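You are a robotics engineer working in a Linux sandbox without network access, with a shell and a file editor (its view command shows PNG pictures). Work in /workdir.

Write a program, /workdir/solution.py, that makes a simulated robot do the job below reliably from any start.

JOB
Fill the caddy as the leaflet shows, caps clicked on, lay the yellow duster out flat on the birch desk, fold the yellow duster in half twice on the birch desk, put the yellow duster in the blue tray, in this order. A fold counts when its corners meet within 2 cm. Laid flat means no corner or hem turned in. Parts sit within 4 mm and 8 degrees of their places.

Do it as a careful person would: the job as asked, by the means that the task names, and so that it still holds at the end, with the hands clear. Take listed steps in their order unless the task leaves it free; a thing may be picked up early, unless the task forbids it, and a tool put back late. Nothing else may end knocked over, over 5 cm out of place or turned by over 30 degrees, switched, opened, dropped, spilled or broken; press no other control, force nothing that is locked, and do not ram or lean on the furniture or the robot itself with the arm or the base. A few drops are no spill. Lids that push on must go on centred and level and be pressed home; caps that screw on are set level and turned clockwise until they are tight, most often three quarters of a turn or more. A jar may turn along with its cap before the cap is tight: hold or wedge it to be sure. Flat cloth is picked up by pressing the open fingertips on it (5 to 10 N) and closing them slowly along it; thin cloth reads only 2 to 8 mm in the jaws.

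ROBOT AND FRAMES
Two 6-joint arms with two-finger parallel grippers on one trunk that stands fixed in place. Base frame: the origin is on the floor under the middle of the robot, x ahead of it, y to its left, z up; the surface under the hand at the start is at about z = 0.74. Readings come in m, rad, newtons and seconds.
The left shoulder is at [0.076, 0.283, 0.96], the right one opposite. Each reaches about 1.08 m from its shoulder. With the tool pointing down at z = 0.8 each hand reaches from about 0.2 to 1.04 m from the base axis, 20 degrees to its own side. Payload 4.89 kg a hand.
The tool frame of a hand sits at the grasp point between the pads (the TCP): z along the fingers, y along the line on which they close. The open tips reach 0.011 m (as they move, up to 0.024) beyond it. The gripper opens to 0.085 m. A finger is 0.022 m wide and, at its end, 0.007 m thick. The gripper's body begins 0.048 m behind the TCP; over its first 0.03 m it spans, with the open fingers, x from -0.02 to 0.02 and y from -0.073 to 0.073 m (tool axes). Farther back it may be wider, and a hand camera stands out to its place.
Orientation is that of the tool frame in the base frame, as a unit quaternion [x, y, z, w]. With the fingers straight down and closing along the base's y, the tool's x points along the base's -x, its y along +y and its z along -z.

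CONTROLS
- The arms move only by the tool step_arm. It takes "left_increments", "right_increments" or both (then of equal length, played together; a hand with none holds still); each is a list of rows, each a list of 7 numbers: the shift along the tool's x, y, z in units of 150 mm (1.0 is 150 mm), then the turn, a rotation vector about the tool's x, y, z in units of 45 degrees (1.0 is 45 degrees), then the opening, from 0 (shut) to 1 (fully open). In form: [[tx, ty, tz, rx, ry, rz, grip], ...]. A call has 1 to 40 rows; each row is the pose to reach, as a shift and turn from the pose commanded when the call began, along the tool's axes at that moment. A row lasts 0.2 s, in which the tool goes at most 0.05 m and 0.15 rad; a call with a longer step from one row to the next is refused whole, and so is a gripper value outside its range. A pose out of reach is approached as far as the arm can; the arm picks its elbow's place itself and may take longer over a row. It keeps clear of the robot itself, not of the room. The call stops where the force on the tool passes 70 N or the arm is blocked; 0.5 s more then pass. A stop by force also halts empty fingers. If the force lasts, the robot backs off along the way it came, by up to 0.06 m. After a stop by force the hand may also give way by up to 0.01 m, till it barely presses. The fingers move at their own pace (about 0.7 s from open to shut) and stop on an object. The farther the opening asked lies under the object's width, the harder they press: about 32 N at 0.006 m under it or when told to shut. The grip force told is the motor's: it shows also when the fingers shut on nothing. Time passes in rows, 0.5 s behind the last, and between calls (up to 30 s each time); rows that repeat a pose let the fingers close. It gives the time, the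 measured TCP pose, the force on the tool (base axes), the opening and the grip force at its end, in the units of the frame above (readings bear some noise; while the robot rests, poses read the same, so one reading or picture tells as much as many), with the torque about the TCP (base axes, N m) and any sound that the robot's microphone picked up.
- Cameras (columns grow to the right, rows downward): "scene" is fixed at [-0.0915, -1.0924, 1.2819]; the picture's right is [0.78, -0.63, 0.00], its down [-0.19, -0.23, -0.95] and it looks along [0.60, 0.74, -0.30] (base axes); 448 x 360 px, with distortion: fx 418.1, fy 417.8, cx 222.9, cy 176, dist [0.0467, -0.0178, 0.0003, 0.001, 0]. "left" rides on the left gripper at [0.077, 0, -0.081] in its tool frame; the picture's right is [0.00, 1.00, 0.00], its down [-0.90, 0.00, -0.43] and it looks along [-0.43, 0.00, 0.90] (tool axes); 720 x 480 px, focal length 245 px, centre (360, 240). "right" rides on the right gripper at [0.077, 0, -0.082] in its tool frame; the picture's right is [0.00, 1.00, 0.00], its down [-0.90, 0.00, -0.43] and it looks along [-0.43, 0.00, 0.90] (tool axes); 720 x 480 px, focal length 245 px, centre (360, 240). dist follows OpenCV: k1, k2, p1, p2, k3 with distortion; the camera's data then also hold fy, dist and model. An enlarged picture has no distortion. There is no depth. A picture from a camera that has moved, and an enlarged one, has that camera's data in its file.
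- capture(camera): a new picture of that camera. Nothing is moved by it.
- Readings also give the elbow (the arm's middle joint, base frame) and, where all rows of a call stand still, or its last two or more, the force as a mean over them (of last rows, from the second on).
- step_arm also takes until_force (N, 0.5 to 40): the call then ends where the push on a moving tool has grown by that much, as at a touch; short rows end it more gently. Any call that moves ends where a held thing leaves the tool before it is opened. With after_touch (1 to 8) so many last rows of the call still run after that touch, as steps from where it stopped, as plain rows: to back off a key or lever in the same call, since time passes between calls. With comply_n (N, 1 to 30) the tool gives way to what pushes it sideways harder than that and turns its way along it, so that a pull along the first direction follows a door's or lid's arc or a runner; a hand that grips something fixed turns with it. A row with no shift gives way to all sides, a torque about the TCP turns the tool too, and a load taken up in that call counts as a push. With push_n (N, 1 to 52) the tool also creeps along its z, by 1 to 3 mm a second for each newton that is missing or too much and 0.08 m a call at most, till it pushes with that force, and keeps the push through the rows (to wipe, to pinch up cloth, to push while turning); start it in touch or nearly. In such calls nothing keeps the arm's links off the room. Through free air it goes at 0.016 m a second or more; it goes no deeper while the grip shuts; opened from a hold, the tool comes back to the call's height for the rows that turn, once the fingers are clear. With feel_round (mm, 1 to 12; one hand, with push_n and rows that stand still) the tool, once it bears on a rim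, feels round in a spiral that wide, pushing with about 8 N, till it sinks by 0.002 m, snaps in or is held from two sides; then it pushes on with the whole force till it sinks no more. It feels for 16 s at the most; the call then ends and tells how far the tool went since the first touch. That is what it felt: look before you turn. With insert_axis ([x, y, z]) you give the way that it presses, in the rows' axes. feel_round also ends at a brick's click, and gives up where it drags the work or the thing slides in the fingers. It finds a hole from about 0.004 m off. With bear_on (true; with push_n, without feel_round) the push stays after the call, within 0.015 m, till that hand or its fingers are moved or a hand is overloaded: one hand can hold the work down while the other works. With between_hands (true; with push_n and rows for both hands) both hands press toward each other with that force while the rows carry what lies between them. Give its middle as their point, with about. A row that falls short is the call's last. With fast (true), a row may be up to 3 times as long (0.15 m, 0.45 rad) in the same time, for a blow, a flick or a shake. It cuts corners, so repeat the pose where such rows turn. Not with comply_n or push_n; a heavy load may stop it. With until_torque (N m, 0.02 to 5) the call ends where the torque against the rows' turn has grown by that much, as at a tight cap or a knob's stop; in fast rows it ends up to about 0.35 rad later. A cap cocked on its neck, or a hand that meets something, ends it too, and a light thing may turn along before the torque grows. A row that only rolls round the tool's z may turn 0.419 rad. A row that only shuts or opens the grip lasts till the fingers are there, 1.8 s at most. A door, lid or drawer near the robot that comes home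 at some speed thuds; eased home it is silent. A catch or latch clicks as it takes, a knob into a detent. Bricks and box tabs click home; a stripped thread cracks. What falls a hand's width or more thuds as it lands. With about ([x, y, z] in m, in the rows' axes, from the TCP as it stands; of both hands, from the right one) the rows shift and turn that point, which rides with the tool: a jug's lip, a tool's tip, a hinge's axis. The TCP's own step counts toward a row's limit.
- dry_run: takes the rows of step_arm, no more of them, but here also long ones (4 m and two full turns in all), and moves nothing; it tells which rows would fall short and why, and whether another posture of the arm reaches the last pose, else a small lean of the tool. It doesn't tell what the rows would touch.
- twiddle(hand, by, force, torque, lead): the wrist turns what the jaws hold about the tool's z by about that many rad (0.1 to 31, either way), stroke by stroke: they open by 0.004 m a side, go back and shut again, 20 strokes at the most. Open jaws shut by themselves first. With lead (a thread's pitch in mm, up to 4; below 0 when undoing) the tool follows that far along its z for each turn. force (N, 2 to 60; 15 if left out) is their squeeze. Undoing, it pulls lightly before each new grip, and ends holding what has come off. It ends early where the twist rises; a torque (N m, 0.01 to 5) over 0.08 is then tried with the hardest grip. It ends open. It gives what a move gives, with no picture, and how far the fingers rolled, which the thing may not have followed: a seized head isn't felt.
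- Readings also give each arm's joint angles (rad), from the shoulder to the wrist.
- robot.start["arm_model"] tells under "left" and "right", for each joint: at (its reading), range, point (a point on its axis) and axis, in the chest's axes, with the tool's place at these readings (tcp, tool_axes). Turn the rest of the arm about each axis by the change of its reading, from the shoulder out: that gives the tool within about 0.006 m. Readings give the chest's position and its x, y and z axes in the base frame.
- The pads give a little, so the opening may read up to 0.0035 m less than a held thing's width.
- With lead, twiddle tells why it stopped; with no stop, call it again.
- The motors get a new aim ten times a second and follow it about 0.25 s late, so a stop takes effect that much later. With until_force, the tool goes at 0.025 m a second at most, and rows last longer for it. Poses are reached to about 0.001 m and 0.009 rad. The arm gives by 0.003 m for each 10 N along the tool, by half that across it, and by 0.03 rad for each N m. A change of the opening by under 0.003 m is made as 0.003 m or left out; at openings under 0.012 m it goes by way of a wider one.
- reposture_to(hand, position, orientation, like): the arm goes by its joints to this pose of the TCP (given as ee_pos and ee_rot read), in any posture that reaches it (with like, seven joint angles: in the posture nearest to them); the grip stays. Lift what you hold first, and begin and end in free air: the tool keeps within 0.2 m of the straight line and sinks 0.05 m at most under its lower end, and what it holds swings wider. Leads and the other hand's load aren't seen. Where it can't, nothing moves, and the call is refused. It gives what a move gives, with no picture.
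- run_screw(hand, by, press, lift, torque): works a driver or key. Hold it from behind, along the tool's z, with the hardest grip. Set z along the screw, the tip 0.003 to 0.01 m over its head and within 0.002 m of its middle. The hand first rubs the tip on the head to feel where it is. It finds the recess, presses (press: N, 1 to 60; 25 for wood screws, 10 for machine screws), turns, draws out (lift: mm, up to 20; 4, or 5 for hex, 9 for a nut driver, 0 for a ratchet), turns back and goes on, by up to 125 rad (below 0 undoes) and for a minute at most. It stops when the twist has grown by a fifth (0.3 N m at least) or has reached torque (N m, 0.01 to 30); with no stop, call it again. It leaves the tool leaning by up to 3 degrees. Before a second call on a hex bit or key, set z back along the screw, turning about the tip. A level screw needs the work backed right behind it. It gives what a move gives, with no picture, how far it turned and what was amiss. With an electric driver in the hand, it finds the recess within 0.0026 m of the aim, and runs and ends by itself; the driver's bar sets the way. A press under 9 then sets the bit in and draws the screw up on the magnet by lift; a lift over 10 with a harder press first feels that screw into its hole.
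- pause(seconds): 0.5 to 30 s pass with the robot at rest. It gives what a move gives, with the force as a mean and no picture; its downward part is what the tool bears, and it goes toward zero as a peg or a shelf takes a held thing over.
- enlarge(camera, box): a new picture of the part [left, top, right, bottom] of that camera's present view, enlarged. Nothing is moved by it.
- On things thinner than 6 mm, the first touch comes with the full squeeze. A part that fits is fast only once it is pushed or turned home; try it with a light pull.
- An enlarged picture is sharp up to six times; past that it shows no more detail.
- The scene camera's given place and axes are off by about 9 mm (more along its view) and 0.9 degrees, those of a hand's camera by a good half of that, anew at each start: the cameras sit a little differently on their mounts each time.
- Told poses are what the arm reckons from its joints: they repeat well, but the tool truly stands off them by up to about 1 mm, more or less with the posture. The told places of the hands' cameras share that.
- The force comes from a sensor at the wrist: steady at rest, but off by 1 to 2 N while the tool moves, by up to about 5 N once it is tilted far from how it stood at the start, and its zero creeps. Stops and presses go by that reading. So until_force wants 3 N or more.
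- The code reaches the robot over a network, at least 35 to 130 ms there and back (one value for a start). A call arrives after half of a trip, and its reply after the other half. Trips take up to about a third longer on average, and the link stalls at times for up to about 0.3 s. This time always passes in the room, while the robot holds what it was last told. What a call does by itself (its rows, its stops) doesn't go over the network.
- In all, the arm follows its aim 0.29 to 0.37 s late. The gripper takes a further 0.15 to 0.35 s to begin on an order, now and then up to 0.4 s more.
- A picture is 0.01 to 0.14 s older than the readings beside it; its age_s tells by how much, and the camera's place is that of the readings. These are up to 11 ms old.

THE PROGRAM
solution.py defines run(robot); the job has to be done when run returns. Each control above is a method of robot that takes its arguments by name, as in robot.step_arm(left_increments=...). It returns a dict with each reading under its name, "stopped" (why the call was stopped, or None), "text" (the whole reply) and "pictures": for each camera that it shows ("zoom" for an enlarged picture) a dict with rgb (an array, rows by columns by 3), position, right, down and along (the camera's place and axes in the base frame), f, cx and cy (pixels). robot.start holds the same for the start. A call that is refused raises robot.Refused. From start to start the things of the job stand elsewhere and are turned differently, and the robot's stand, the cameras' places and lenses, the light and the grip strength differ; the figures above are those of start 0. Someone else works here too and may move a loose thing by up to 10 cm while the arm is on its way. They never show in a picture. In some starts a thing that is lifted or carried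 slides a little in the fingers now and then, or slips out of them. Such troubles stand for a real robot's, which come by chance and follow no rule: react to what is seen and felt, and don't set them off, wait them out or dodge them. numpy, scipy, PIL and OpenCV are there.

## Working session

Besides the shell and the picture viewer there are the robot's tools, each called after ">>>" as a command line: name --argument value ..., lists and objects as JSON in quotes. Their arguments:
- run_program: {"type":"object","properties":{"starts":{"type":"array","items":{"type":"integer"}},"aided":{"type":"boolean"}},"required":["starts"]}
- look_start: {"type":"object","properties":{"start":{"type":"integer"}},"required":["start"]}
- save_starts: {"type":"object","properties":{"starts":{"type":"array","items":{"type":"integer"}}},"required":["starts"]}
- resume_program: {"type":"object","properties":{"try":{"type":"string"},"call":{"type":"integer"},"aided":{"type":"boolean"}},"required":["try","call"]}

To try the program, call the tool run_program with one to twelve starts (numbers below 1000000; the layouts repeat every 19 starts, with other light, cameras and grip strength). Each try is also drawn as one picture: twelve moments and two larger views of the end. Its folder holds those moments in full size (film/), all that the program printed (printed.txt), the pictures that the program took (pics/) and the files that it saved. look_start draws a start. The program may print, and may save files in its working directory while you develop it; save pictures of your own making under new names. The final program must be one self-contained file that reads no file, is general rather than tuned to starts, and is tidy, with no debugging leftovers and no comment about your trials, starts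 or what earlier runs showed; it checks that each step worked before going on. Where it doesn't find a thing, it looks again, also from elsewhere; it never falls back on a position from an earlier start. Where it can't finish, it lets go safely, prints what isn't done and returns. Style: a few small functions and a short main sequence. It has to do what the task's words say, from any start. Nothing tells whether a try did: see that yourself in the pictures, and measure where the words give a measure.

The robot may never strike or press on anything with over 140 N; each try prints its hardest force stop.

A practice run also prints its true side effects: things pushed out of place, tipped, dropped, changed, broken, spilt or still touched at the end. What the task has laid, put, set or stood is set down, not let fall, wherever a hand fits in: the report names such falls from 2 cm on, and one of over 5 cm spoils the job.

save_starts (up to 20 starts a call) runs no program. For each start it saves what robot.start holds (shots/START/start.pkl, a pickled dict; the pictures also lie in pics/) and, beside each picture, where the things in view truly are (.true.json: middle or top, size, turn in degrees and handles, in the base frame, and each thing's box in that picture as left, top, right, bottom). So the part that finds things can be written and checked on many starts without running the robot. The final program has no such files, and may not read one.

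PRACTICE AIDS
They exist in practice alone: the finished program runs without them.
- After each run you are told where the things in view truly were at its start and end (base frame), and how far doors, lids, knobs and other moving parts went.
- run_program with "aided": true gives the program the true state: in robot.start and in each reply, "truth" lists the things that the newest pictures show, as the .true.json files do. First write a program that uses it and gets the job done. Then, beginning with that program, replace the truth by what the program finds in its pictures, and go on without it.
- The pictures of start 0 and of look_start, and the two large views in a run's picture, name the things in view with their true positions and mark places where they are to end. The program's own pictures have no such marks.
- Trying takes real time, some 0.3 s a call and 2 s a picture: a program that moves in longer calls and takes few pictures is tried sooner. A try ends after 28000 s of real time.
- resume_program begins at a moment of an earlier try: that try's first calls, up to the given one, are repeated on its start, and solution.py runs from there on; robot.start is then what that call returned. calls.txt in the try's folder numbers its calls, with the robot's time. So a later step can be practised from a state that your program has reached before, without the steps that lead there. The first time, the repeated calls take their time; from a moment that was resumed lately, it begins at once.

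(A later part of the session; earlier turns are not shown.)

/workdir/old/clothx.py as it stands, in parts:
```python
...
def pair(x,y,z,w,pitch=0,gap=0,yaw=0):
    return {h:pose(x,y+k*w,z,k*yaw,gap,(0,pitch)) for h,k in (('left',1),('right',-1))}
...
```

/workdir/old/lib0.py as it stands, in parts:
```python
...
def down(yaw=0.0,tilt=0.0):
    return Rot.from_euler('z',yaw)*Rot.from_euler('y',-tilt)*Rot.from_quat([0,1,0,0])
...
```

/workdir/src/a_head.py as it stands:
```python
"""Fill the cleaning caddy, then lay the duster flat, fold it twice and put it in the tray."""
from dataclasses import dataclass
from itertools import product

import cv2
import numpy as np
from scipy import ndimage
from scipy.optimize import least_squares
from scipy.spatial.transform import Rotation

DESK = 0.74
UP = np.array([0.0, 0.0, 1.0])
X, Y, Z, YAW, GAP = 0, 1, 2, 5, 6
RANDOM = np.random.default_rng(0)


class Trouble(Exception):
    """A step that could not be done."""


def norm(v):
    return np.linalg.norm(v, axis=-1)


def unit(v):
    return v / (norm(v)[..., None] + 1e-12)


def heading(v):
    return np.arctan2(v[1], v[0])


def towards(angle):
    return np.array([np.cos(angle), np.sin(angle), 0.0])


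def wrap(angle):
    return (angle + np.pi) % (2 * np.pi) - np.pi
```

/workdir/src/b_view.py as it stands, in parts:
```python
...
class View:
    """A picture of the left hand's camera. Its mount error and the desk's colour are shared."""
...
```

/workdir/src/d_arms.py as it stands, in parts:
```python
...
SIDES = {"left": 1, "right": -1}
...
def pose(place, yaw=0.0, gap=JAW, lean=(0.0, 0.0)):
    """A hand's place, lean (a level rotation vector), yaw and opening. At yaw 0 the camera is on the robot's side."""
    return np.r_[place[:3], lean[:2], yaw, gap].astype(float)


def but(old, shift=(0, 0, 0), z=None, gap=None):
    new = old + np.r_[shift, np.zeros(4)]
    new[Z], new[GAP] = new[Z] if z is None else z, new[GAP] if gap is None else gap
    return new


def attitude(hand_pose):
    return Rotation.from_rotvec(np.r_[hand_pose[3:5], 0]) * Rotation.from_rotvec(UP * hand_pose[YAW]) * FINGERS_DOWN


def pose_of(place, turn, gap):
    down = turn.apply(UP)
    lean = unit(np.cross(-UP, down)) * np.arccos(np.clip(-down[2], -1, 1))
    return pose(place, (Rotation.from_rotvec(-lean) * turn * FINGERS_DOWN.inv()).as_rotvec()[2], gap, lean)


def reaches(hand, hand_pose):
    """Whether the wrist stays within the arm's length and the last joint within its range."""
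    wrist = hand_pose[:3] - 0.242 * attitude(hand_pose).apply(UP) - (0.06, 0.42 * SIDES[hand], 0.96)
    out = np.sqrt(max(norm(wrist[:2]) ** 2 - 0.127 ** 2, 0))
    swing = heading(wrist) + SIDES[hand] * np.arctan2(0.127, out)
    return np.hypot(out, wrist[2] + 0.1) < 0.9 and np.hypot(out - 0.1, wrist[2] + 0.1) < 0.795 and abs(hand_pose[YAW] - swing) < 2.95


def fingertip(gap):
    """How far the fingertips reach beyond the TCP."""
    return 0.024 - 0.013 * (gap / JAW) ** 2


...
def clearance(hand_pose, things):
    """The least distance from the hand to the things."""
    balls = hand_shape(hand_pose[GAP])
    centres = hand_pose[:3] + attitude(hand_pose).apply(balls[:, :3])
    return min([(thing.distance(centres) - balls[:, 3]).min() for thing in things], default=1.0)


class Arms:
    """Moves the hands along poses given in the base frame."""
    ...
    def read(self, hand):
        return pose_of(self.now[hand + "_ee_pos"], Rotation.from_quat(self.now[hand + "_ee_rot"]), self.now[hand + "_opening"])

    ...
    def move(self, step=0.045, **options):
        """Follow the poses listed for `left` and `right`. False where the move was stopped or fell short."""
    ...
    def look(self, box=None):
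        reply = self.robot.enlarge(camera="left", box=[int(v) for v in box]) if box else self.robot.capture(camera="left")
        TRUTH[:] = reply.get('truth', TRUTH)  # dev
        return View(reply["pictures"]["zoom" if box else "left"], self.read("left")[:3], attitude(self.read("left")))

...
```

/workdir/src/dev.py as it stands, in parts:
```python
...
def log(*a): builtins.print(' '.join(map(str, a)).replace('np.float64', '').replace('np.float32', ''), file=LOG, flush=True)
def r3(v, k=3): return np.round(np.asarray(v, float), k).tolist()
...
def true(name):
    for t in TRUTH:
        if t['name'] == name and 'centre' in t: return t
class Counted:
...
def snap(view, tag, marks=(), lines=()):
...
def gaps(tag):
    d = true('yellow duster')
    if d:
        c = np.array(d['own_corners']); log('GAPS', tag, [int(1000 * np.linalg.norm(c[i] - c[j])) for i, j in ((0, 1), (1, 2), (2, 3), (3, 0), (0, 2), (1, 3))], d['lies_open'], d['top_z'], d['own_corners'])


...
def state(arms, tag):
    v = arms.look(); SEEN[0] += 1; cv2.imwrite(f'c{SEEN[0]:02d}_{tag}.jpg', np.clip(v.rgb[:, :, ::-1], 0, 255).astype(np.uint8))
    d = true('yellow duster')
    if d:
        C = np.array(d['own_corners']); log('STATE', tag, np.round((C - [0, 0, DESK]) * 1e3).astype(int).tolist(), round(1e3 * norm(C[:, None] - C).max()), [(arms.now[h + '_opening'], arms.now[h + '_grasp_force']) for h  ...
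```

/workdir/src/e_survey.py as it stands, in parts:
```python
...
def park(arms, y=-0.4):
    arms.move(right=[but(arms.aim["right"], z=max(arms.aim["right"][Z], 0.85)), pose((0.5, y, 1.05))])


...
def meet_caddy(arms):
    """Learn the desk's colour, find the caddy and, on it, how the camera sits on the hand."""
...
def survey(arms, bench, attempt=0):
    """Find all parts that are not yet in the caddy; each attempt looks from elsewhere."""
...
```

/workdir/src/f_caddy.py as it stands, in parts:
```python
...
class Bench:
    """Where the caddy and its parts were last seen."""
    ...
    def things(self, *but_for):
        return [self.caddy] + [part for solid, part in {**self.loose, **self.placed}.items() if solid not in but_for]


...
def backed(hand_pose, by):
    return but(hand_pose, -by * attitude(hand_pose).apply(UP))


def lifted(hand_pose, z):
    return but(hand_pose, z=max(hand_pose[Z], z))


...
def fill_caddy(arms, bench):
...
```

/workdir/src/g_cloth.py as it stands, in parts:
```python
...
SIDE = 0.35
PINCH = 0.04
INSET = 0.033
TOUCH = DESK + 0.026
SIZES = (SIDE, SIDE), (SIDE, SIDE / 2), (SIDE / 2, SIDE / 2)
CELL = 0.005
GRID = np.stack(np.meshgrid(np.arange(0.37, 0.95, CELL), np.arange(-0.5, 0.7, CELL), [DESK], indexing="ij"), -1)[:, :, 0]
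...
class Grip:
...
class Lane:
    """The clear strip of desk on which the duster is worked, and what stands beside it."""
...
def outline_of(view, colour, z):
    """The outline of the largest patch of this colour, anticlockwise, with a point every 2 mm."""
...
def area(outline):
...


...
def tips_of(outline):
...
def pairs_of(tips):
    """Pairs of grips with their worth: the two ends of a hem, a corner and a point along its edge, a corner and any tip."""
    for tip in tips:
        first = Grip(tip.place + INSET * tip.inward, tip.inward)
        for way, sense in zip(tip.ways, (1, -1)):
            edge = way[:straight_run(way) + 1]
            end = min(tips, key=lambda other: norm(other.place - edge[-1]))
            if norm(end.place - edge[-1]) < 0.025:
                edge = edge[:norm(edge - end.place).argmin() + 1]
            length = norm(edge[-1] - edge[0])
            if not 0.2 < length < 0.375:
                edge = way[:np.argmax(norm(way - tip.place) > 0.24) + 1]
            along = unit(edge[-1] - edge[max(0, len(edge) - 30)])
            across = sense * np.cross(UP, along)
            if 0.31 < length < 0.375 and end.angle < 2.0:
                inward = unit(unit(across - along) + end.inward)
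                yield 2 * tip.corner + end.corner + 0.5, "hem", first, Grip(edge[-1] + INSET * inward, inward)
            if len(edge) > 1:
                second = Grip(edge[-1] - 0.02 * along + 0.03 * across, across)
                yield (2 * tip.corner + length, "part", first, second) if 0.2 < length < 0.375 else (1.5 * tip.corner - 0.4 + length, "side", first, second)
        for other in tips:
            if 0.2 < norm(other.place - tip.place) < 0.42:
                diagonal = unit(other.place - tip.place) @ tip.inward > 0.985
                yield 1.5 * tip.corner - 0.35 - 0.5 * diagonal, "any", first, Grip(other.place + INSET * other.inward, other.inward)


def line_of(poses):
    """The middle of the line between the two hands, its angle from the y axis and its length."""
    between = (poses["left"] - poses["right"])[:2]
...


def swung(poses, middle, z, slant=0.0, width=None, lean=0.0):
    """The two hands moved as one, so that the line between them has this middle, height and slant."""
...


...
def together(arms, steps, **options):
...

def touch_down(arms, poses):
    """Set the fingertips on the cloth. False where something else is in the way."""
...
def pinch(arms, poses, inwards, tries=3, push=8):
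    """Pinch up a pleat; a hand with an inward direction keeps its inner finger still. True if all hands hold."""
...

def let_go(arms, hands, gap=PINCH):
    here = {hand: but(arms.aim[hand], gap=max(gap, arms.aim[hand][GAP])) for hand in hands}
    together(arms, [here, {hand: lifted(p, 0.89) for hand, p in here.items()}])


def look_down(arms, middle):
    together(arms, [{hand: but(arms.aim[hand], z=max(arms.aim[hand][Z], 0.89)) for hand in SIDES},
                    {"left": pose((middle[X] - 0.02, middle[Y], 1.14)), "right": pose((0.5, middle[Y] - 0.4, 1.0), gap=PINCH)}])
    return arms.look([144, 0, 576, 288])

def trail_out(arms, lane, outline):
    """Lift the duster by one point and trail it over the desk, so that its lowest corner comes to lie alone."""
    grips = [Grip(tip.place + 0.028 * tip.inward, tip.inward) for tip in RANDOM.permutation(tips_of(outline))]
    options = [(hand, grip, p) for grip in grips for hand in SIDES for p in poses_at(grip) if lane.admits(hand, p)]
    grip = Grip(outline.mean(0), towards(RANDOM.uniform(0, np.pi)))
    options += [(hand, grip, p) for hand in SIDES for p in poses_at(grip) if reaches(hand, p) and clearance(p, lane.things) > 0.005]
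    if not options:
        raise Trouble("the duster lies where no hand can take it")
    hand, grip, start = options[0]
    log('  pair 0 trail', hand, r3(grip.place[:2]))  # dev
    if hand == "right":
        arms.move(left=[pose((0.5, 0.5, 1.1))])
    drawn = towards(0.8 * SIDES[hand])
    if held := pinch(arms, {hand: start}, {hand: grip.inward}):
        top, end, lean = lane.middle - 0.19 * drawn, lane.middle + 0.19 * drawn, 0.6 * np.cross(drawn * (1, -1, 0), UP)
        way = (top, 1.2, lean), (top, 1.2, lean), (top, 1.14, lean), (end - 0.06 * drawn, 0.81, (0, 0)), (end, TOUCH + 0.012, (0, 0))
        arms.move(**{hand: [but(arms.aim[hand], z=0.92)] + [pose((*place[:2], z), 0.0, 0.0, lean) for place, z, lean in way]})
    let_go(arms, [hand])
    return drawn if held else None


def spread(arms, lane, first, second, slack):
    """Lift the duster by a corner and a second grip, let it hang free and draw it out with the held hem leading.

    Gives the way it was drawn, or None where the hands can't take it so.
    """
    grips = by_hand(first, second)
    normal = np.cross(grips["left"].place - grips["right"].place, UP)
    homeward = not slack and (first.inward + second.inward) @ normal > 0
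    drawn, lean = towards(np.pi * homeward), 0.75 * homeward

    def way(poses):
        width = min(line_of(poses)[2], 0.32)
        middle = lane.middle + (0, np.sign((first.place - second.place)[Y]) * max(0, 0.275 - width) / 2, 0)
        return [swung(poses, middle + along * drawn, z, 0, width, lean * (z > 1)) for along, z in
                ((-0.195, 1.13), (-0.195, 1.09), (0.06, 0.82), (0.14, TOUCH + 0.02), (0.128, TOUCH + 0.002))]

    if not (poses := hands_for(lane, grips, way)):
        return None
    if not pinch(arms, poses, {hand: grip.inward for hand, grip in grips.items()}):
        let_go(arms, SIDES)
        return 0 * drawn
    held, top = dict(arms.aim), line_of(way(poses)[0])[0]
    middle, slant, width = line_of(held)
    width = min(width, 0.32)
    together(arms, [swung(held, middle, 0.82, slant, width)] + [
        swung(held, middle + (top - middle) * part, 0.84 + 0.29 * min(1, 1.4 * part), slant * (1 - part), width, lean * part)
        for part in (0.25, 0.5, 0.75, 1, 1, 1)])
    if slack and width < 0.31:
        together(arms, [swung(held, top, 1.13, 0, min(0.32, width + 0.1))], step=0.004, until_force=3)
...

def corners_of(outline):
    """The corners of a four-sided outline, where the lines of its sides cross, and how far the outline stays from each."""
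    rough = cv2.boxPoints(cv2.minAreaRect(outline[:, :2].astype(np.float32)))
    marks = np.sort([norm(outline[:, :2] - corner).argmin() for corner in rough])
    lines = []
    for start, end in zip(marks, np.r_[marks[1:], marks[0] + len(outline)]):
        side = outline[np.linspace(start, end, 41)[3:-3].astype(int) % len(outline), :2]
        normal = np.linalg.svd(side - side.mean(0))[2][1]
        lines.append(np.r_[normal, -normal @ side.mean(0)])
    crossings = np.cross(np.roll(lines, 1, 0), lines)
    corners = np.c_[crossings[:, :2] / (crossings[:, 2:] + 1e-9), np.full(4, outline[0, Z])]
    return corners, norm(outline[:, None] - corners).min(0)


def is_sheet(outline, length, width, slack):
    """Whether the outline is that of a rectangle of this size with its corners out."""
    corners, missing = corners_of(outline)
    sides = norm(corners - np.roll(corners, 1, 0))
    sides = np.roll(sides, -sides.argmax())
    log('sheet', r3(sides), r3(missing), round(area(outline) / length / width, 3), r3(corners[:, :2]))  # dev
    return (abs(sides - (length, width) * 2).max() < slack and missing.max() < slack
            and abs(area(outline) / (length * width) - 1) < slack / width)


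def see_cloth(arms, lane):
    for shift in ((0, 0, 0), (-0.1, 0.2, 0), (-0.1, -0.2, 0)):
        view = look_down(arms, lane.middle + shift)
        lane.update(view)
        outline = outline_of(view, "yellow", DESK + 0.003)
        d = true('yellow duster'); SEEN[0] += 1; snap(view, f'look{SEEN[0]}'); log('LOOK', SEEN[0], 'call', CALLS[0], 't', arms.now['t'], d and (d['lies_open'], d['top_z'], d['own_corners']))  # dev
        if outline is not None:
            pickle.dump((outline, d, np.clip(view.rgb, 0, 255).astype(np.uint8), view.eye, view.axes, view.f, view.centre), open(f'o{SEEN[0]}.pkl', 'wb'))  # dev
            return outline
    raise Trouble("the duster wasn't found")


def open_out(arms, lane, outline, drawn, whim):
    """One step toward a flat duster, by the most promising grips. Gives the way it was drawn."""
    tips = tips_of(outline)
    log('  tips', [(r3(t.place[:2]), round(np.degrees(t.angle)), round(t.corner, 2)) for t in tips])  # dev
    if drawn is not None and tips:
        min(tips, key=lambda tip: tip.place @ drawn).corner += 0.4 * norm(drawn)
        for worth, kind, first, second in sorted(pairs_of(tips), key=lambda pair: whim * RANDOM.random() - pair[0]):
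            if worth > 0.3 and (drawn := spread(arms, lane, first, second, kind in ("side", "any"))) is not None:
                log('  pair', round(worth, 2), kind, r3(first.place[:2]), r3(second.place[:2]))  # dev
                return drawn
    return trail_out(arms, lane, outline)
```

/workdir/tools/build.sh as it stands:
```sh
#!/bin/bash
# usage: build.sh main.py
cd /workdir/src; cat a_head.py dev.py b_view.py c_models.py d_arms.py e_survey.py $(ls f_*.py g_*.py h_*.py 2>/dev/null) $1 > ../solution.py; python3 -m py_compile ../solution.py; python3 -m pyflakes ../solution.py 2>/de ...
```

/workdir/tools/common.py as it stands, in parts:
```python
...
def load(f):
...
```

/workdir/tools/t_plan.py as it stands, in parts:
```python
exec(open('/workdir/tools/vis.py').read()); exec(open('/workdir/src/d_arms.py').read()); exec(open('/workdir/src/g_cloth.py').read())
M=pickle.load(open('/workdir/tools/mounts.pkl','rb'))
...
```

View /workdir/view/m.png

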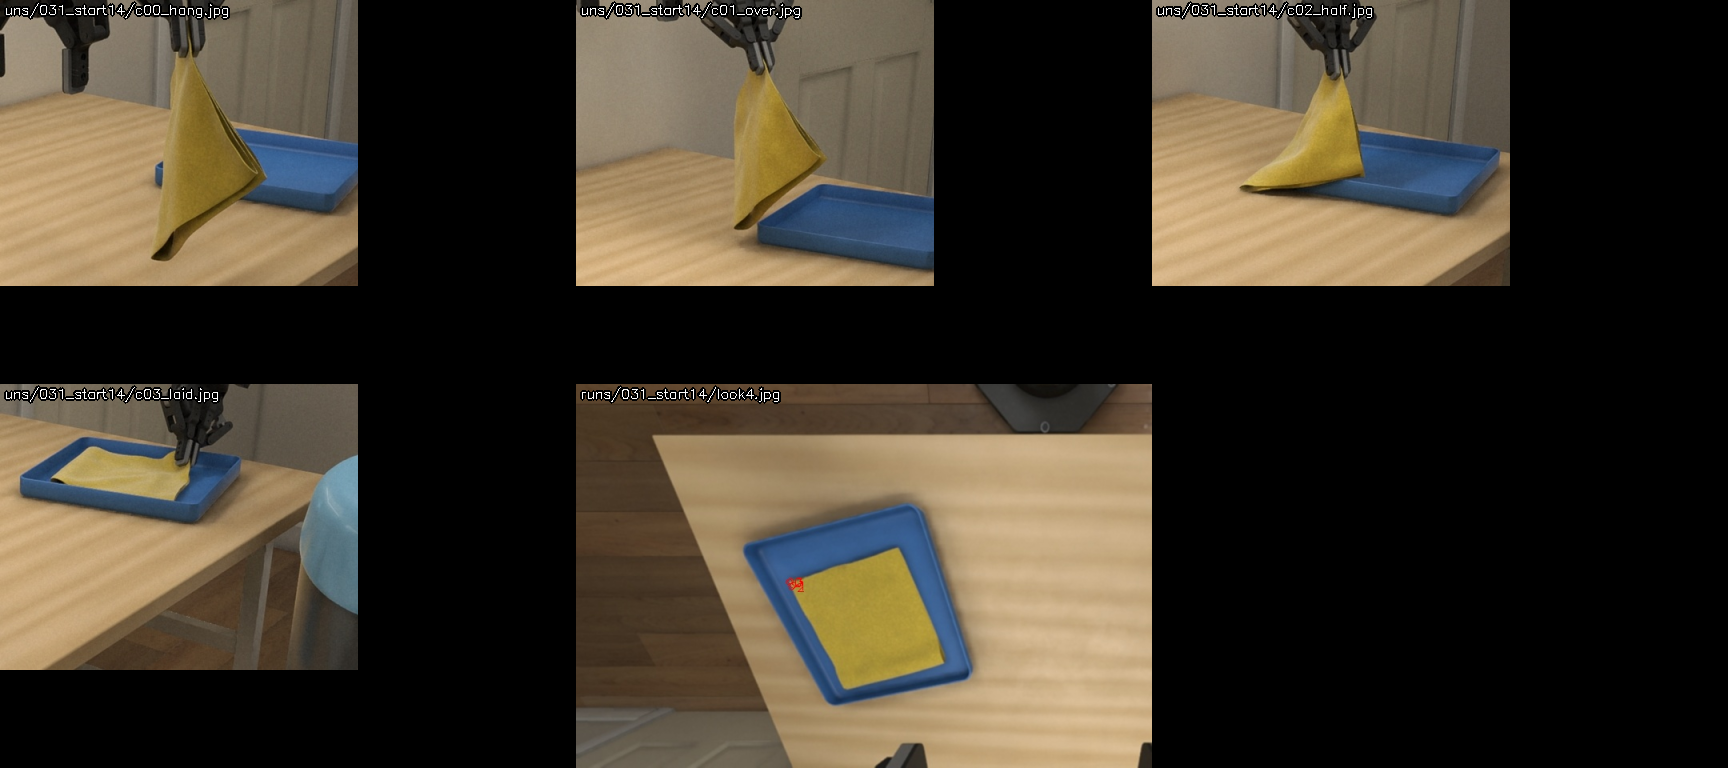

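```bash
cd /workdir; cp src/h_fold.py old/h_fold_031.py; cp src/g_cloth.py old/g_cloth_031.py
python - <<'EOF'
import re
p='src/g_cloth.py'; s=open(p).read()
s=s.replace("SIZES = (SIDE, SIDE), (SIDE, SIDE / 2), (SIDE / 2, SIDE / 2)\n","")
s=s.replace('''            along = unit(edge[-1] - edge[max(0, len(edge) - 30)])
            across = sense * np.cross(UP, along)
            if 0.31 < length < 0.375 and end.angle < 2.0:
                inward = unit(unit(across - along) + end.inward)
                yield 2 * tip.corner + end.corner + 0.5, "hem", first, Grip(edge[-1] + INSET * inward, inward)
            if len(edge) > 1:
                second = Grip(edge[-1] - 0.02 * along + 0.03 * across, across)
''','''            along = unit(edge[-1] - edge[max(0, len(edge) - 30)])
            across = sense * np.cross(UP, along)
            if 0.31 < length < 0.375 and end.angle < 2.0:
                inward = unit(unit(across - along) + end.inward)
                yield 2 * tip.corner + end.corner + (0.5 if length > 0.335 else -0.4), "hem", first, Grip(edge[-1] + INSET * inward, inward)
            if len(edge) > 1:
                turned_in = np.clip(min(SIDE - length, length - 0.215), 0, None) * (end.corner > 0.5)
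                second = Grip(edge[-1] - (0.02 + turned_in) * along + 0.03 * across, across)
''')
s=s.replace('''def let_go(arms, hands, gap=PINCH):
    here = {hand: but(arms.aim[hand], gap=max(gap, arms.aim[hand][GAP])) for hand in hands}
    together(arms, [here, {hand: lifted(p, 0.89) for hand, p in here.items()}])


def look_down(arms, middle):
    together(arms, [{hand: but(arms.aim[hand], z=max(arms.aim[hand][Z], 0.89)) for hand in SIDES},
                    {"left": pose((middle[X] - 0.02, middle[Y], 1.14)), "right": pose((0.5, middle[Y] - 0.4, 1.0), gap=PINCH)}])
''','''def let_go(arms):
    """Open the hands and lift them off the desk."""
    for attempt in range(3):
        low = {hand: but(p, gap=max(PINCH, p[GAP])) for hand, p in arms.aim.items() if p[Z] < 0.88 or p[GAP] < 0.01}
        if not low or together(arms, [low, {hand: lifted(p, 0.89) for hand, p in low.items()}]):
            return


def look_down(arms, middle):
    let_go(arms)
    together(arms, [{"left": pose((middle[X] - 0.02, middle[Y], 1.14)), "right": pose((0.5, middle[Y] - 0.4, 1.0), gap=PINCH)}])
''')
s=s.replace("    let_go(arms, [hand])\n    return drawn if held else None","    return drawn if held else None")
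s=s.replace("        let_go(arms, SIDES)\n        return 0 * drawn","        return 0 * drawn")
s=s.replace("grip = Grip(outline.mean(0), towards(RANDOM.uniform(0, np.pi)))","grip = Grip(0.7 * outline.mean(0) + 0.3 * RANDOM.choice(outline), towards(RANDOM.uniform(0, np.pi)))")
s=s.replace("def spread(arms, lane, first, second, slack):","def spread(arms, lane, first, second, slack, overturn):")
s=s.replace("homeward = not slack and (first.inward + second.inward) @ normal > 0","homeward = not slack and ((first.inward + second.inward) @ normal > 0) != overturn")
a=s.index("def corners_of(outline):"); b=s.index("def see_cloth(")
s=s[:a]+'''def corners_of(outline):
    """Where the sides of a four-sided outline cross: at the near right, far right, far left and near left."""
    rough = cv2.boxPoints(cv2.minAreaRect(outline[:, :2].astype(np.float32)))
    marks = np.sort([norm(outline[:, :2] - corner).argmin() for corner in rough])
    lines = []
    for start, end in zip(marks, np.r_[marks[1:], marks[0] + len(outline)]):
        side = outline[np.linspace(start, end, 41)[3:-3].astype(int) % len(outline), :2]
        normal = np.linalg.svd(side - side.mean(0))[2][1]
        lines.append(np.r_[normal, -normal @ side.mean(0)])
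    crossings = np.cross(np.roll(lines, 1, 0), lines)
    corners = np.c_[crossings[:, :2] / (crossings[:, 2:] + 1e-9), np.full(4, DESK)]
    return np.roll(corners, -corners.sum(1).argmin(), 0)


def is_sheet(outline, length, width, slack):
    """Whether the outline is that of a rectangle, so long and so wide, with its corners out."""
    corners = corners_of(outline)
    sides, missing = norm(np.roll(corners, -1, 0) - corners), norm((outline[:, None] - corners)[..., :2]).min(0)
    log('sheet', r3(sides, 4), r3(missing), round(area(outline) / length / width, 3), r3(corners[:, :2]))  # dev
    return (abs(sides - (length, width) * 2).max() < slack and missing.max() < slack
            and abs(area(outline) / (length * width) - 1) < slack / min(length, width))


def axis_of(corners):
    return unit(corners[1] - corners[0] + corners[2] - corners[3])


'''+s[b:]
a=s.index("def open_out(")
s=s[:a]+'''def open_out(arms, lane, outline, drawn, stale):
    """One step toward a flat duster, by the most promising grips; the staler the work, the freer the choice."""
    tips = tips_of(outline)
    log('  tips', stale, [(r3(t.place[:2]), round(np.degrees(t.angle)), round(t.corner, 2)) for t in tips])  # dev
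    if drawn is not None and tips:
        min(tips, key=lambda tip: tip.place @ drawn).corner += 0.4 * norm(drawn)
        for worth, kind, first, second in sorted(pairs_of(tips), key=lambda pair: (0.3 + 0.4 * stale) * RANDOM.random() - pair[0]):
            if worth > 0.3 and (drawn := spread(arms, lane, first, second, kind in ("side", "any"), stale % 3 == 2)) is not None:
                log('  pair', round(worth, 2), kind, r3(first.place[:2]), r3(second.place[:2]))  # dev
                return drawn
    return trail_out(arms, lane, outline)


def lay_flat(arms, lane):
    """Open the duster out till it lies flat and square in the lane. Gives its corners."""
    drawn, widest, stale = None, 0.0, 0
    for attempt in range(45):
        outline = see_cloth(arms, lane)
        if is_sheet(outline, SIDE, SIDE, 0.012):
            corners, drawn = corners_of(outline), np.zeros(3)
            if norm(corners.mean(0) - lane.middle) < 0.08 and abs(heading(axis_of(corners))) < 0.2:
                return corners
        widest, stale = (area(outline), 0) if area(outline) > 1.1 * widest else (widest, stale + 1)
        if stale > (2 if widest < 0.75 * SIDE ** 2 else 6):
            drawn, widest, stale = None, 0.0, 0
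        drawn = open_out(arms, lane, outline, drawn, stale)
    raise Trouble("the duster couldn't be laid flat")
'''
open(p,'w').write(s)
EOF
cat > src/h_fold.py <<'EOF'
# ---------------------------------------------------------------- folding and stowing

HALF = 0.177
PLEAT = 0.06
OVERHANG = 0.028
DEPTH = 0.026
BEARING = 1.38


class Rumpled(Exception):
    """The duster has lost its shape and has to be laid out again."""


def see_sheet(arms, lane, length, width):
    """The corners of the folded duster, if it has this size."""
    outline = see_cloth(arms, lane)
    gaps(f'{length} {width}')  # dev
    if not is_sheet(outline, length, width, 0.022):
        raise Rumpled
    return corners_of(outline)


def sides_of(corners):
    """For each hand the near and the far end of the sheet's side."""
    return {"left": corners[[3, 2]], "right": corners[[0, 1]]}


def slide(arms, start, end, axis, turn):
    """Press the left hand's open fingertips on the cloth, in line with its axis, and turn and shove it over the desk."""
    yaw = wrap(2 * (heading(axis) + turn / 2) + np.pi) / 2 - turn / 2
    arms.move(left=[pose((*start[:2], 0.89), yaw)])
    if not touch_down(arms, {"left": arms.aim["left"]}):
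        raise Rumpled
    here = arms.aim["left"]
    arms.move(left=[here, here] + [pose((*end[:2], here[Z]), yaw + turn)] * 2, step=0.015, push_n=8)


def turn_right(arms, corners, end):
    slide(arms, corners.mean(0), end, np.cross(UP, axis_of(corners)), -np.pi / 2 - heading(axis_of(corners)))


def tips_at(place, yaw, gap, lean, finger=0.0):
    """The pose at which the fingertips' middle is at the place, or with `finger` the tip of the lower finger."""
    hand_pose = backed(pose(place, yaw, gap, lean), fingertip(gap))
    across = attitude(hand_pose).apply([0, 1, 0])
    return but(hand_pose, finger * np.sign(across[Z]) * across * gap / 2)


def pointing(hand, tip, bearing, lean, gap=0.0, roll=0.0):
    """A hand leaning toward the bearing (mirrored for the left one), its lower fingertip at `tip`, rolled about its fingers."""
    side = -SIDES[hand]
    return tips_at(tip, side * (bearing - np.pi / 2 - roll), gap, lean * np.cross(towards(side * bearing), UP), 1.0)


def fold_hanging(arms, lane, corners):
    """Pinch the middles of the left and right sides, lift the duster till its halves hang together, and draw it down."""
    poses = {}
    for hand, (near, far) in sides_of(corners).items():
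        along = unit(far - near)
        place = (near + far) / 2 - SIDES[hand] * 0.014 * np.cross(UP, along)
        poses[hand] = pose(place, heading(along) - SIDES[hand] * np.pi / 2, PLEAT)
    gaps('before')  # dev
    if pinch(arms, poses, {hand: np.zeros(3) for hand in SIDES}, 1, 16):
        held = dict(arms.aim)
        state(arms, 'pinched'); log('HANDS', r3(held['left'], 4), r3(held['right'], 4))  # dev
        middle, slant, width = line_of(held)
        top = lane.middle + (0.13, 0, 0)
        together(arms, [swung(held, middle + (top - middle) * part, 0.96, slant * (1 - part), width - 0.002) for part in (0, 1, 1, 1, 1)], step=0.03)
        state(arms, 'hang')  # dev
        drop = SIDE / 2 - PLEAT / 2
        way = (0.0, drop + 0.012, 0.0), (0.07, drop - 0.025, 0.2), (0.17, 0.04, 0.5), (0.21, 0.012, 0.65)
        laid = [{hand: tips_at((top[X] - back, p[Y], DESK + height), p[YAW], 0.0, (0, -lean)) for hand, p in swung(held, top, 0, 0, width - 0.002).items()}
                for back, height, lean in way]
        together(arms, laid, step=0.025)
        opened = {hand: but(p, 0.008 * UP, gap=0.024) for hand, p in laid[-1].items()}
        together(arms, [opened, opened, {hand: but(p, (-0.05, 0, 0.025)) for hand, p in opened.items()}], step=0.015)


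def at_edge(arms, lane, length, y, work):
    """Shove the folded duster till its near end juts over the desk's edge, for the work that takes it by that end."""
    for attempt in range(7):
        corners = see_sheet(arms, lane, length, HALF)
        along = axis_of(corners)
        near, goal = corners[1:3].mean(0) - length * along, np.array([lane.edge - OVERHANG, y, DESK])
        log('EDGE', r3(near - goal), round(heading(along), 3))  # dev
        if norm((near - goal) * (1, 0.2, 0)) > 0.007 or abs(heading(along)) > 0.05:
            slide(arms, near + 0.07 * along, goal + (0.07, 0, 0), np.cross(UP, along), -heading(along))
        elif work(arms, lane, corners):
            return
    raise Rumpled


def take_overhang(arms, tips):
    """Come from the side and take the corners that jut over the desk's edge by their faces. True if all hands hold."""
    def at(aside, height, gap=0.07):
        return {hand: pointing(hand, tip + (0, SIDES[hand] * aside, height), BEARING, 1.05, gap) for hand, tip in tips.items()}

    if together(arms, [at(0.06, 0.12), at(0.06, 0.04)]) and together(arms, [at(0.06, -0.028), at(0, -0.028), at(0, 0)], step=0.005, until_force=7):
        state(arms, 'under')  # dev
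        together(arms, [at(0, 0, gap) for gap in (0.05, 0.035, 0.025, 0.018, 0.012, 0.006, 0, 0)])
        state(arms, 'gripped')  # dev
        if all(0.001 < arms.now[hand + "_opening"] < 0.014 for hand in tips):
            return True
    opened = {hand: but(arms.aim[hand], gap=0.05) for hand in tips}
    together(arms, [opened, {hand: but(p, (-0.012, SIDES[hand] * 0.06, 0)) for hand, p in opened.items()}], step=0.015)
    return False


def overhanging(lane, hand, near, far):
    """Where a fingertip goes to take the end of this side."""
    along = unit(far - near)
    inside = far - SIDES[hand] * DEPTH * np.cross(UP, along)
    return inside + along * (lane.edge - 0.014 - inside[X]) / along[X] - 0.001 * UP


def arching(hand, tip, shift, part, gap=0.0):
    """The hand's pose at this part of its way over, on which it rolls to turn the held end upside down."""
    tip = tip + part * shift + 0.12 * abs(np.sin(np.pi * part)) ** 0.8 * UP
    return pointing(hand, tip, BEARING + 0.25 * part, 1.05 - 0.2 * part, gap, 2.6 * min(1, 1.15 * part))


def folding_line(lane):
    """The y of the strip's middle at which both hands have most room to fold it."""
    def room_at(y):
        return min(clearance(arching(hand, np.array([lane.edge, y + side * 0.08, DESK]), (0.3, 0, 0.014) * np.ones(3), part), [lane, *lane.things])
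                   for hand, side in SIDES.items() for part in (0.7, 0.85, 1.0))

    y = max(lane.middle[Y] - np.arange(0.02, 0.1, 0.01), key=lambda y: min(room_at(y), 0.03))
    log('LINE', round(y, 3), round(room_at(y), 3))  # dev
    return y


def fold_over(arms, lane, corners):
    """Take the strip's overhanging end by its corners and lay it on the far end."""
    tips, shifts = {}, {}
    for hand, (near, far) in sides_of(corners).items():
        tips[hand], along = overhanging(lane, hand, near, far), unit(far - near)
        shifts[hand] = (2 * (far - tips[hand]) @ along - SIDE - 0.01) * along + 0.014 * UP
    if not take_overhang(arms, tips):
        return False
    together(arms, [{hand: arching(hand, tips[hand], shifts[hand], part) for hand in SIDES} for part in np.arange(1, 17) / 16], step=0.03)
    state(arms, 'laid')  # dev
    opened = {hand: arching(hand, tips[hand], shifts[hand], 1.0, 0.02) for hand in SIDES}
    together(arms, [opened, opened, {hand: but(p, (0.01, SIDES[hand] * 0.05, 0.02)) for hand, p in opened.items()}], step=0.01)
    return True


def see_tray(arms):
    """The tray's middle and turn, and the view that shows it."""
    for x, y in ((0.62, 0.0), (0.52, -0.1), (0.68, 0.05)):
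        let_go(arms)
        together(arms, [{"left": pose((x, y, 1.14)), "right": pose((0.3, -0.65, 1.05), gap=PINCH)}])
        view = arms.look([0, 0, 450, 300])
        if (outline := outline_of(view, "blue", DESK + 0.02)) is not None:
            middle, size, angle = cv2.minAreaRect(outline[:, :2].astype(np.float32))
            SEEN[0] += 1; snap(view, f'look{SEEN[0]}'); log('TRAY', r3(middle), r3(size), round(angle, 1))  # dev
            if abs(np.subtract(size, 0.255)).max() < 0.025:
                return np.r_[middle, DESK], np.radians(angle), view
    raise Trouble("the tray wasn't found")


def trailing(tip, bearing, lean, skew=BEARING - np.pi / 4, gap=0.0):
    """The right hand's pose at which the held packet's diagonal leaves the fingertips with this bearing and lean."""
    turn = attitude(pointing("right", tip, bearing, lean)) * Rotation.from_rotvec((0, skew, 0))
    return backed(pose_of(tip, turn, gap), fingertip(gap))


def way_into(tray, diagonal):
    """The poses that draw the hanging packet down along a diagonal of the tray."""
    along = towards(diagonal)
    end = tray - 0.08 * along + 0.016 * np.cross(UP, along)
    way = (0.27, 0.29, -0.1, 0.6), (0.25, 0.235, -0.1, 0.6), (0.17, 0.15, 0.1, 0.6), (0.06, 0.07, 0.4, 0.6), (0.0, 0.022, 0.5, 0.5)
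    return [trailing(end + back * along + height * UP, diagonal, lean, skew) for back, height, lean, skew in way]


def stow(arms, lane, corners):
    """Take the folded duster by its four corners, which lie at the near right, and draw it down into the tray."""
    tray, turn, _ = see_tray(arms)
    diagonals = sorted(wrap(turn + np.pi / 4 + np.pi / 2 * np.arange(4) - 1.4) + 1.4, key=lambda diagonal: abs(diagonal - 1.4))
    diagonal = max(diagonals, key=lambda diagonal: all(reaches("right", p) for p in way_into(tray, diagonal)))
    arms.move(left=[pose((0.5, 0.5, 1.1))])
    tip = overhanging(lane, "right", *sides_of(corners)["right"]) + (0, 0.004, 0)
    if not take_overhang(arms, {"right": tip}):
        return False
    way = way_into(tray, diagonal)
    arms.move(right=[trailing(tip + shift, BEARING - skew, lean, skew) for shift, lean, skew in
                     (((0, 0, 0.03), 1.05, 0), ((0.03, 0.03, 0.12), 0.7, 0.3), ((0.09, 0.09, 0.26), 0.0, 0.6))] + way[:1] + way[:-1], step=0.025)
    arms.move(right=way[-1:], step=0.01, until_force=8)
    opened = but(arms.aim["right"], gap=0.024)
    arms.move(right=[opened, opened, but(backed(opened, 0.05), -0.015 * towards(diagonal))], step=0.012)
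    return True


def check_tray(arms):
    """The duster has to lie folded and wholly inside the tray."""
    tray, turn, view = see_tray(arms)
    outline = outline_of(view, "yellow", DESK + 0.01)
    gaps('tray')  # dev
    if outline is None or not is_sheet(outline, HALF, HALF, 0.025):
        raise Rumpled
    log('INSIDE', abs((outline - tray) @ np.transpose([towards(turn), towards(turn + np.pi / 2)])).max())  # dev
    if abs((outline - tray) @ np.transpose([towards(turn), towards(turn + np.pi / 2)])).max() > 0.125:
        raise Rumpled


def put_duster_away(arms, lane):
    for attempt in range(6):
        try:
            fold_hanging(arms, lane, lay_flat(arms, lane))
            turn_right(arms, see_sheet(arms, lane, HALF, SIDE), lane.middle)
            at_edge(arms, lane, SIDE, folding_line(lane), fold_over)
            turn_right(arms, see_sheet(arms, lane, HALF, HALF), (lane.edge + 0.13, lane.middle[Y] + 0.02))
            at_edge(arms, lane, HALF, lane.middle[Y] + 0.02, stow)
            return check_tray(arms)
        except Rumpled:
            print("The duster doesn't lie as it should; it is laid out again.")
            log('RUMPLED')  # dev
    raise Trouble("the duster couldn't be folded and put in the tray")


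EOF
cat > src/z_main.py <<'EOF'
# ---------------------------------------------------------------- the job

def withdraw(arms):
    """Set down whatever a hand still holds, and lift both hands clear."""
    for hand in SIDES:
        if arms.now[hand + "_grasp_force"] > 5 and arms.now[hand + "_opening"] > 0.001:
            arms.move(**{hand: [but(arms.aim[hand], z=TOUCH, gap=0.0)]}, step=0.005, until_force=5)
            arms.move(**{hand: [but(arms.aim[hand], gap=0.06)] * 2})
    together(arms, [{hand: lifted(p, 0.95) for hand, p in arms.aim.items()}])


def run(robot):
    robot = Counted(robot)  # dev
    arms, undone = Arms(robot), "filling the caddy and putting the duster away"
    try:
        park(arms)
        bench = Bench(meet_caddy(arms), {}, {}, [])
        log('MOUNT', View.mount.tolist(), View.birch.tolist())  # dev
        survey(arms, bench)
        fill_caddy(arms, bench)
        undone = "putting the duster away"
        log('FILLED', CALLS[0], arms.now['t'], r3(bench.caddy.middle), round(bench.caddy.yaw, 3))  # dev
        put_duster_away(arms, Lane(bench.things()))
        print("Done.")
    except (Trouble, robot.Refused) as trouble:
        print(f"Not done: {undone} ({trouble}).")
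        import traceback; log(traceback.format_exc())  # dev
    withdraw(arms)
EOF
bash tools/build.sh z_main.py; ls shots/0 shots/0/pics | head -20; python - <<'EOF'
import json,glob
print(open(glob.glob('/workdir/shots/0/**/*scene*.true.json',recursive=True)[0]).read()[:2500])
EOF
```

```text
shots/0:
pics
start.pkl

shots/0/pics:
000_left.json
000_left.png
000_left.true.json
000_right.json
000_right.png
000_right.true.json
000_scene.json
000_scene.png
000_scene.true.json
{"time_s": 0.0, "things": [{"name": "cleaning caddy", "centre": [0.747, 0.487, 0.757], "size": [0.196, 0.06, 0.034], "yaw": -83.0, "tilt": 0, "foot_top_z": [0.74, 0.774], "box": [127, 160, 163, 178]}, {"name": "mister bottle", "centre": [0.485, 0.463, 0.799], "size": [0.037, 0.037, 0.106], "yaw": -169.0, "tilt": 0, "foot_top_z": [0.746, 0.852], "box": [80, 159, 93, 186]}, {"name": "swab tube", "centre": [0.562, 0.533, 0.786], "size": [0.027, 0.027, 0.081], "yaw": -172.0, "tilt": 0, "foot_top_z": [0.746, 0.827], "box": [93, 156, 102, 178]}, {"name": "dusting brush", "centre": [0.597, 0.462, 0.802], "size": [0.018, 0.018, 0.112], "yaw": -90.0, "tilt": 0, "foot_top_z": [0.746, 0.858], "box": [110, 153, 116, 175]}, {"name": "air blower", "centre": [0.691, 0.528, 0.784], "size": [0.047, 0.047, 0.118], "yaw": 111.0, "tilt": 57, "foot_top_z": [0.725, 0.843], "box": [115, 154, 137, 175]}, {"name": "mister cap", "centre": [0.477, 0.529, 0.76], "size": [0.026, 0.026, 0.028], "yaw": -55.0, "tilt": 0, "foot_top_z": [0.746, 0.774], "box": [75, 174, 82, 183]}, {"name": "tube cap", "centre": [0.458, 0.399, 0.755], "size": [0.029, 0.029, 0.022], "yaw": -103.0, "tilt": 21, "foot_top_z": [0.739, 0.772], "box": [82, 184, 92, 193]}, {"name": "yellow duster", "centre": [0.721, 0.159, 0.758], "corners": [[0.61, 0.173, 0.753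], [0.637, 0.092, 0.757], [0.834, 0.077, 0.742], [0.784, 0.23, 0.749]], "top_z": 0.808, "own_corners": [[0.677, 0.141, 0.741], [0.635, 0.211, 0.764], [0.811, 0.152, 0.744], [0.834, 0.077, 0.742]], "lies_open": 0.21, "box": [153, 175, 217, 202]}, {"name": "blue tray", "top": [0.586, -0.22, 0.744], "size": [0.246, 0.246], "yaw": -91.0}, {"name": "blue tray", "centre": [0.586, -0.22, 0.754], "size": [0.252, 0.252, 0.028], "yaw": -91.0, "tilt": 0, "foot_top_z": [0.74, 0.768], "box": [156, 207, 275, 267]}, {"name": "bottle board", "centre": [0.549, 0.462, 0.754], "size": [0.2, 0.17, 0.028], "yaw": -90.0, "tilt": 0, "foot_top_z": [0.74, 0.768], "box": [73, 173, 134, 194]}]}
```

```bash
cd /workdir; cat > /tmp/chk.py <<'EOF'
import sys, os, json, glob; os.chdir('/tmp'); sys.path.insert(0,'/workdir')
from solution import *
import solution as S
for s in range(19):
    T={}
    for f in glob.glob(f'/workdir/shots/{s}/pics/*.true.json'):
        for t in json.load(open(f))['things']:
            if 'centre' in t: T[t['name']]=t
    tr=T['blue tray']; tray=np.r_[tr['centre'][:2],DESK]; turn=np.radians(tr['yaw'])
    ds=sorted(wrap(turn + np.pi / 4 + np.pi / 2 * np.arange(4) - 1.4) + 1.4, key=lambda d: abs(d - 1.4))
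    ok=[all(reaches('right',p) for p in way_into(tray,d)) for d in ds]
    d=ds[int(np.argmax(ok))]; w=way_into(tray,d)
    c=T['cleaning caddy']
    print(s, r3(tray[:2]), np.degrees(ds[:2]).round(), ok, 'first', r3(w[0],2), 'last', r3(w[-1],2), 'caddy', c['centre'][:2], c['yaw'])
EOF
python /tmp/chk.py
```

```text
0 [0.586, -0.22] [ 44. 134.] [False, True, True, True] first [0.45, -0.08, 1.05, -0.48, 0.37, 0.74, 0.0] last [0.65, -0.29, 0.78, -0.03, 0.69, 0.9, 0.0] caddy [0.747, 0.487] -83.0
1 [0.68, -0.245] [ 47. 137.] [False, True, True, True] first [0.54, -0.12, 1.05, -0.5, 0.35, 0.79, 0.0] last [0.74, -0.31, 0.78, -0.07, 0.69, 0.95, 0.0] caddy [0.796, 0.475] -72.0
2 [0.658, -0.371] [106.  16.] [True, False, True, True] first [0.6, -0.19, 1.05, -0.25, 0.55, 0.25, 0.0] last [0.68, -0.46, 0.78, 0.3, 0.63, 0.41, 0.0] caddy [0.714, 0.375] -91.0
3 [0.652, -0.296] [ 66. 156.] [False, True, True, False] first [0.48, -0.22, 1.05, -0.58, 0.16, 1.12, 0.0] last [0.73, -0.34, 0.78, -0.29, 0.63, 1.28, 0.0] caddy [0.741, 0.479] -107.0
4 [0.598, -0.281] [ 38. 128.] [False, True, True, True] first [0.48, -0.13, 1.05, -0.44, 0.42, 0.63, 0.0] last [0.65, -0.35, 0.78, 0.04, 0.69, 0.79, 0.0] caddy [0.754, 0.46] -87.0
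5 [0.563, -0.268] [ 38. 128.] [True, True, True, True] first [0.71, -0.15, 1.05, 0.42, 0.44, -0.94, 0.0] last [0.49, -0.32, 0.78, 0.69, -0.04, -0.78, 0.0] caddy [0.732, 0.457] -76.0
6 [0.559, -0.325] [ 46. 136.] [True, True, True, True] first [0.69, -0.19, 1.05, 0.35, 0.49, -0.8, 0.0] last [0.49, -0.39, 0.78, 0.69, 0.06, -0.64, 0.0] caddy [0.758, 0.46] 112.0
7 [0.677, -0.312] [ 37. 127.] [False, True, True, True] first [0.56, -0.16, 1.05, -0.43, 0.43, 0.61, 0.0] last [0.73, -0.39, 0.78, 0.05, 0.69, 0.78, 0.0] caddy [0.778, 0.483] 82.0
8 [0.625, -0.309] [ 55. 145.] [False, True, True, True] first [0.47, -0.2, 1.05, -0.54, 0.27, 0.93, 0.0] last [0.7, -0.36, 0.78, -0.16, 0.67, 1.09, 0.0] caddy [0.741, 0.424] -99.0
9 [0.588, -0.255] [ 67. 157.] [True, True, True, False] first [0.66, -0.08, 1.05, 0.15, 0.59, -0.43, 0.0] last [0.55, -0.34, 0.78, 0.62, 0.3, -0.27, 0.0] caddy [0.732, 0.553] -86.0
10 [0.624, -0.38] [ 47. 137.] [False, True, True, True] first [0.48, -0.25, 1.05, -0.5, 0.35, 0.79, 0.0] last [0.69, -0.44, 0.78, -0.07, 0.69, 0.95, 0.0] caddy [0.795, 0.317] -61.0
11 [0.598, -0.232] [ 40. 130.] [False, True, True, True] first [0.47, -0.09, 1.05, -0.45, 0.4, 0.67, 0.0] last [0.65, -0.3, 0.78, 0.02, 0.69, 0.83, 0.0] caddy [0.734, 0.475] -109.0
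12 [0.604, -0.276] [ 55. 145.] [False, True, True, True] first [0.45, -0.17, 1.05, -0.54, 0.27, 0.93, 0.0] last [0.68, -0.33, 0.78, -0.16, 0.67, 1.09, 0.0] caddy [0.735, 0.439] -67.0
13 [0.629, -0.307] [118.  28.] [True, False, True, True] first [0.54, -0.14, 1.05, -0.36, 0.49, 0.46, 0.0] last [0.67, -0.39, 0.78, 0.16, 0.67, 0.62, 0.0] caddy [0.732, 0.481] 58.0
14 [0.622, -0.282] [ 57. 147.] [False, True, True, True] first [0.46, -0.18, 1.05, -0.55, 0.25, 0.96, 0.0] last [0.7, -0.33, 0.78, -0.19, 0.67, 1.13, 0.0] caddy [0.735, 0.507] -50.0
15 [0.562, -0.341] [ 46. 136.] [True, True, True, True] first [0.69, -0.2, 1.05, 0.35, 0.49, -0.8, 0.0] last [0.5, -0.4, 0.78, 0.69, 0.06, -0.64, 0.0] caddy [0.736, 0.446] 54.0
16 [0.715, -0.394] [ 47. 137.] [False, True, True, True] first [0.57, -0.26, 1.05, -0.5, 0.35, 0.79, 0.0] last [0.78, -0.46, 0.78, -0.07, 0.69, 0.95, 0.0] caddy [0.799, 0.459] 72.0
17 [0.639, -0.334] [ 44. 134.] [False, True, True, True] first [0.5, -0.2, 1.05, -0.48, 0.37, 0.74, 0.0] last [0.7, -0.4, 0.78, -0.03, 0.69, 0.9, 0.0] caddy [0.708, 0.496] 96.0
18 [0.646, -0.368] [ 47. 137.] [False, True, True, True] first [0.5, -0.24, 1.05, -0.5, 0.35, 0.79, 0.0] last [0.71, -0.43, 0.78, -0.07, 0.69, 0.95, 0.0] caddy [0.736, 0.378] -98.0
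```

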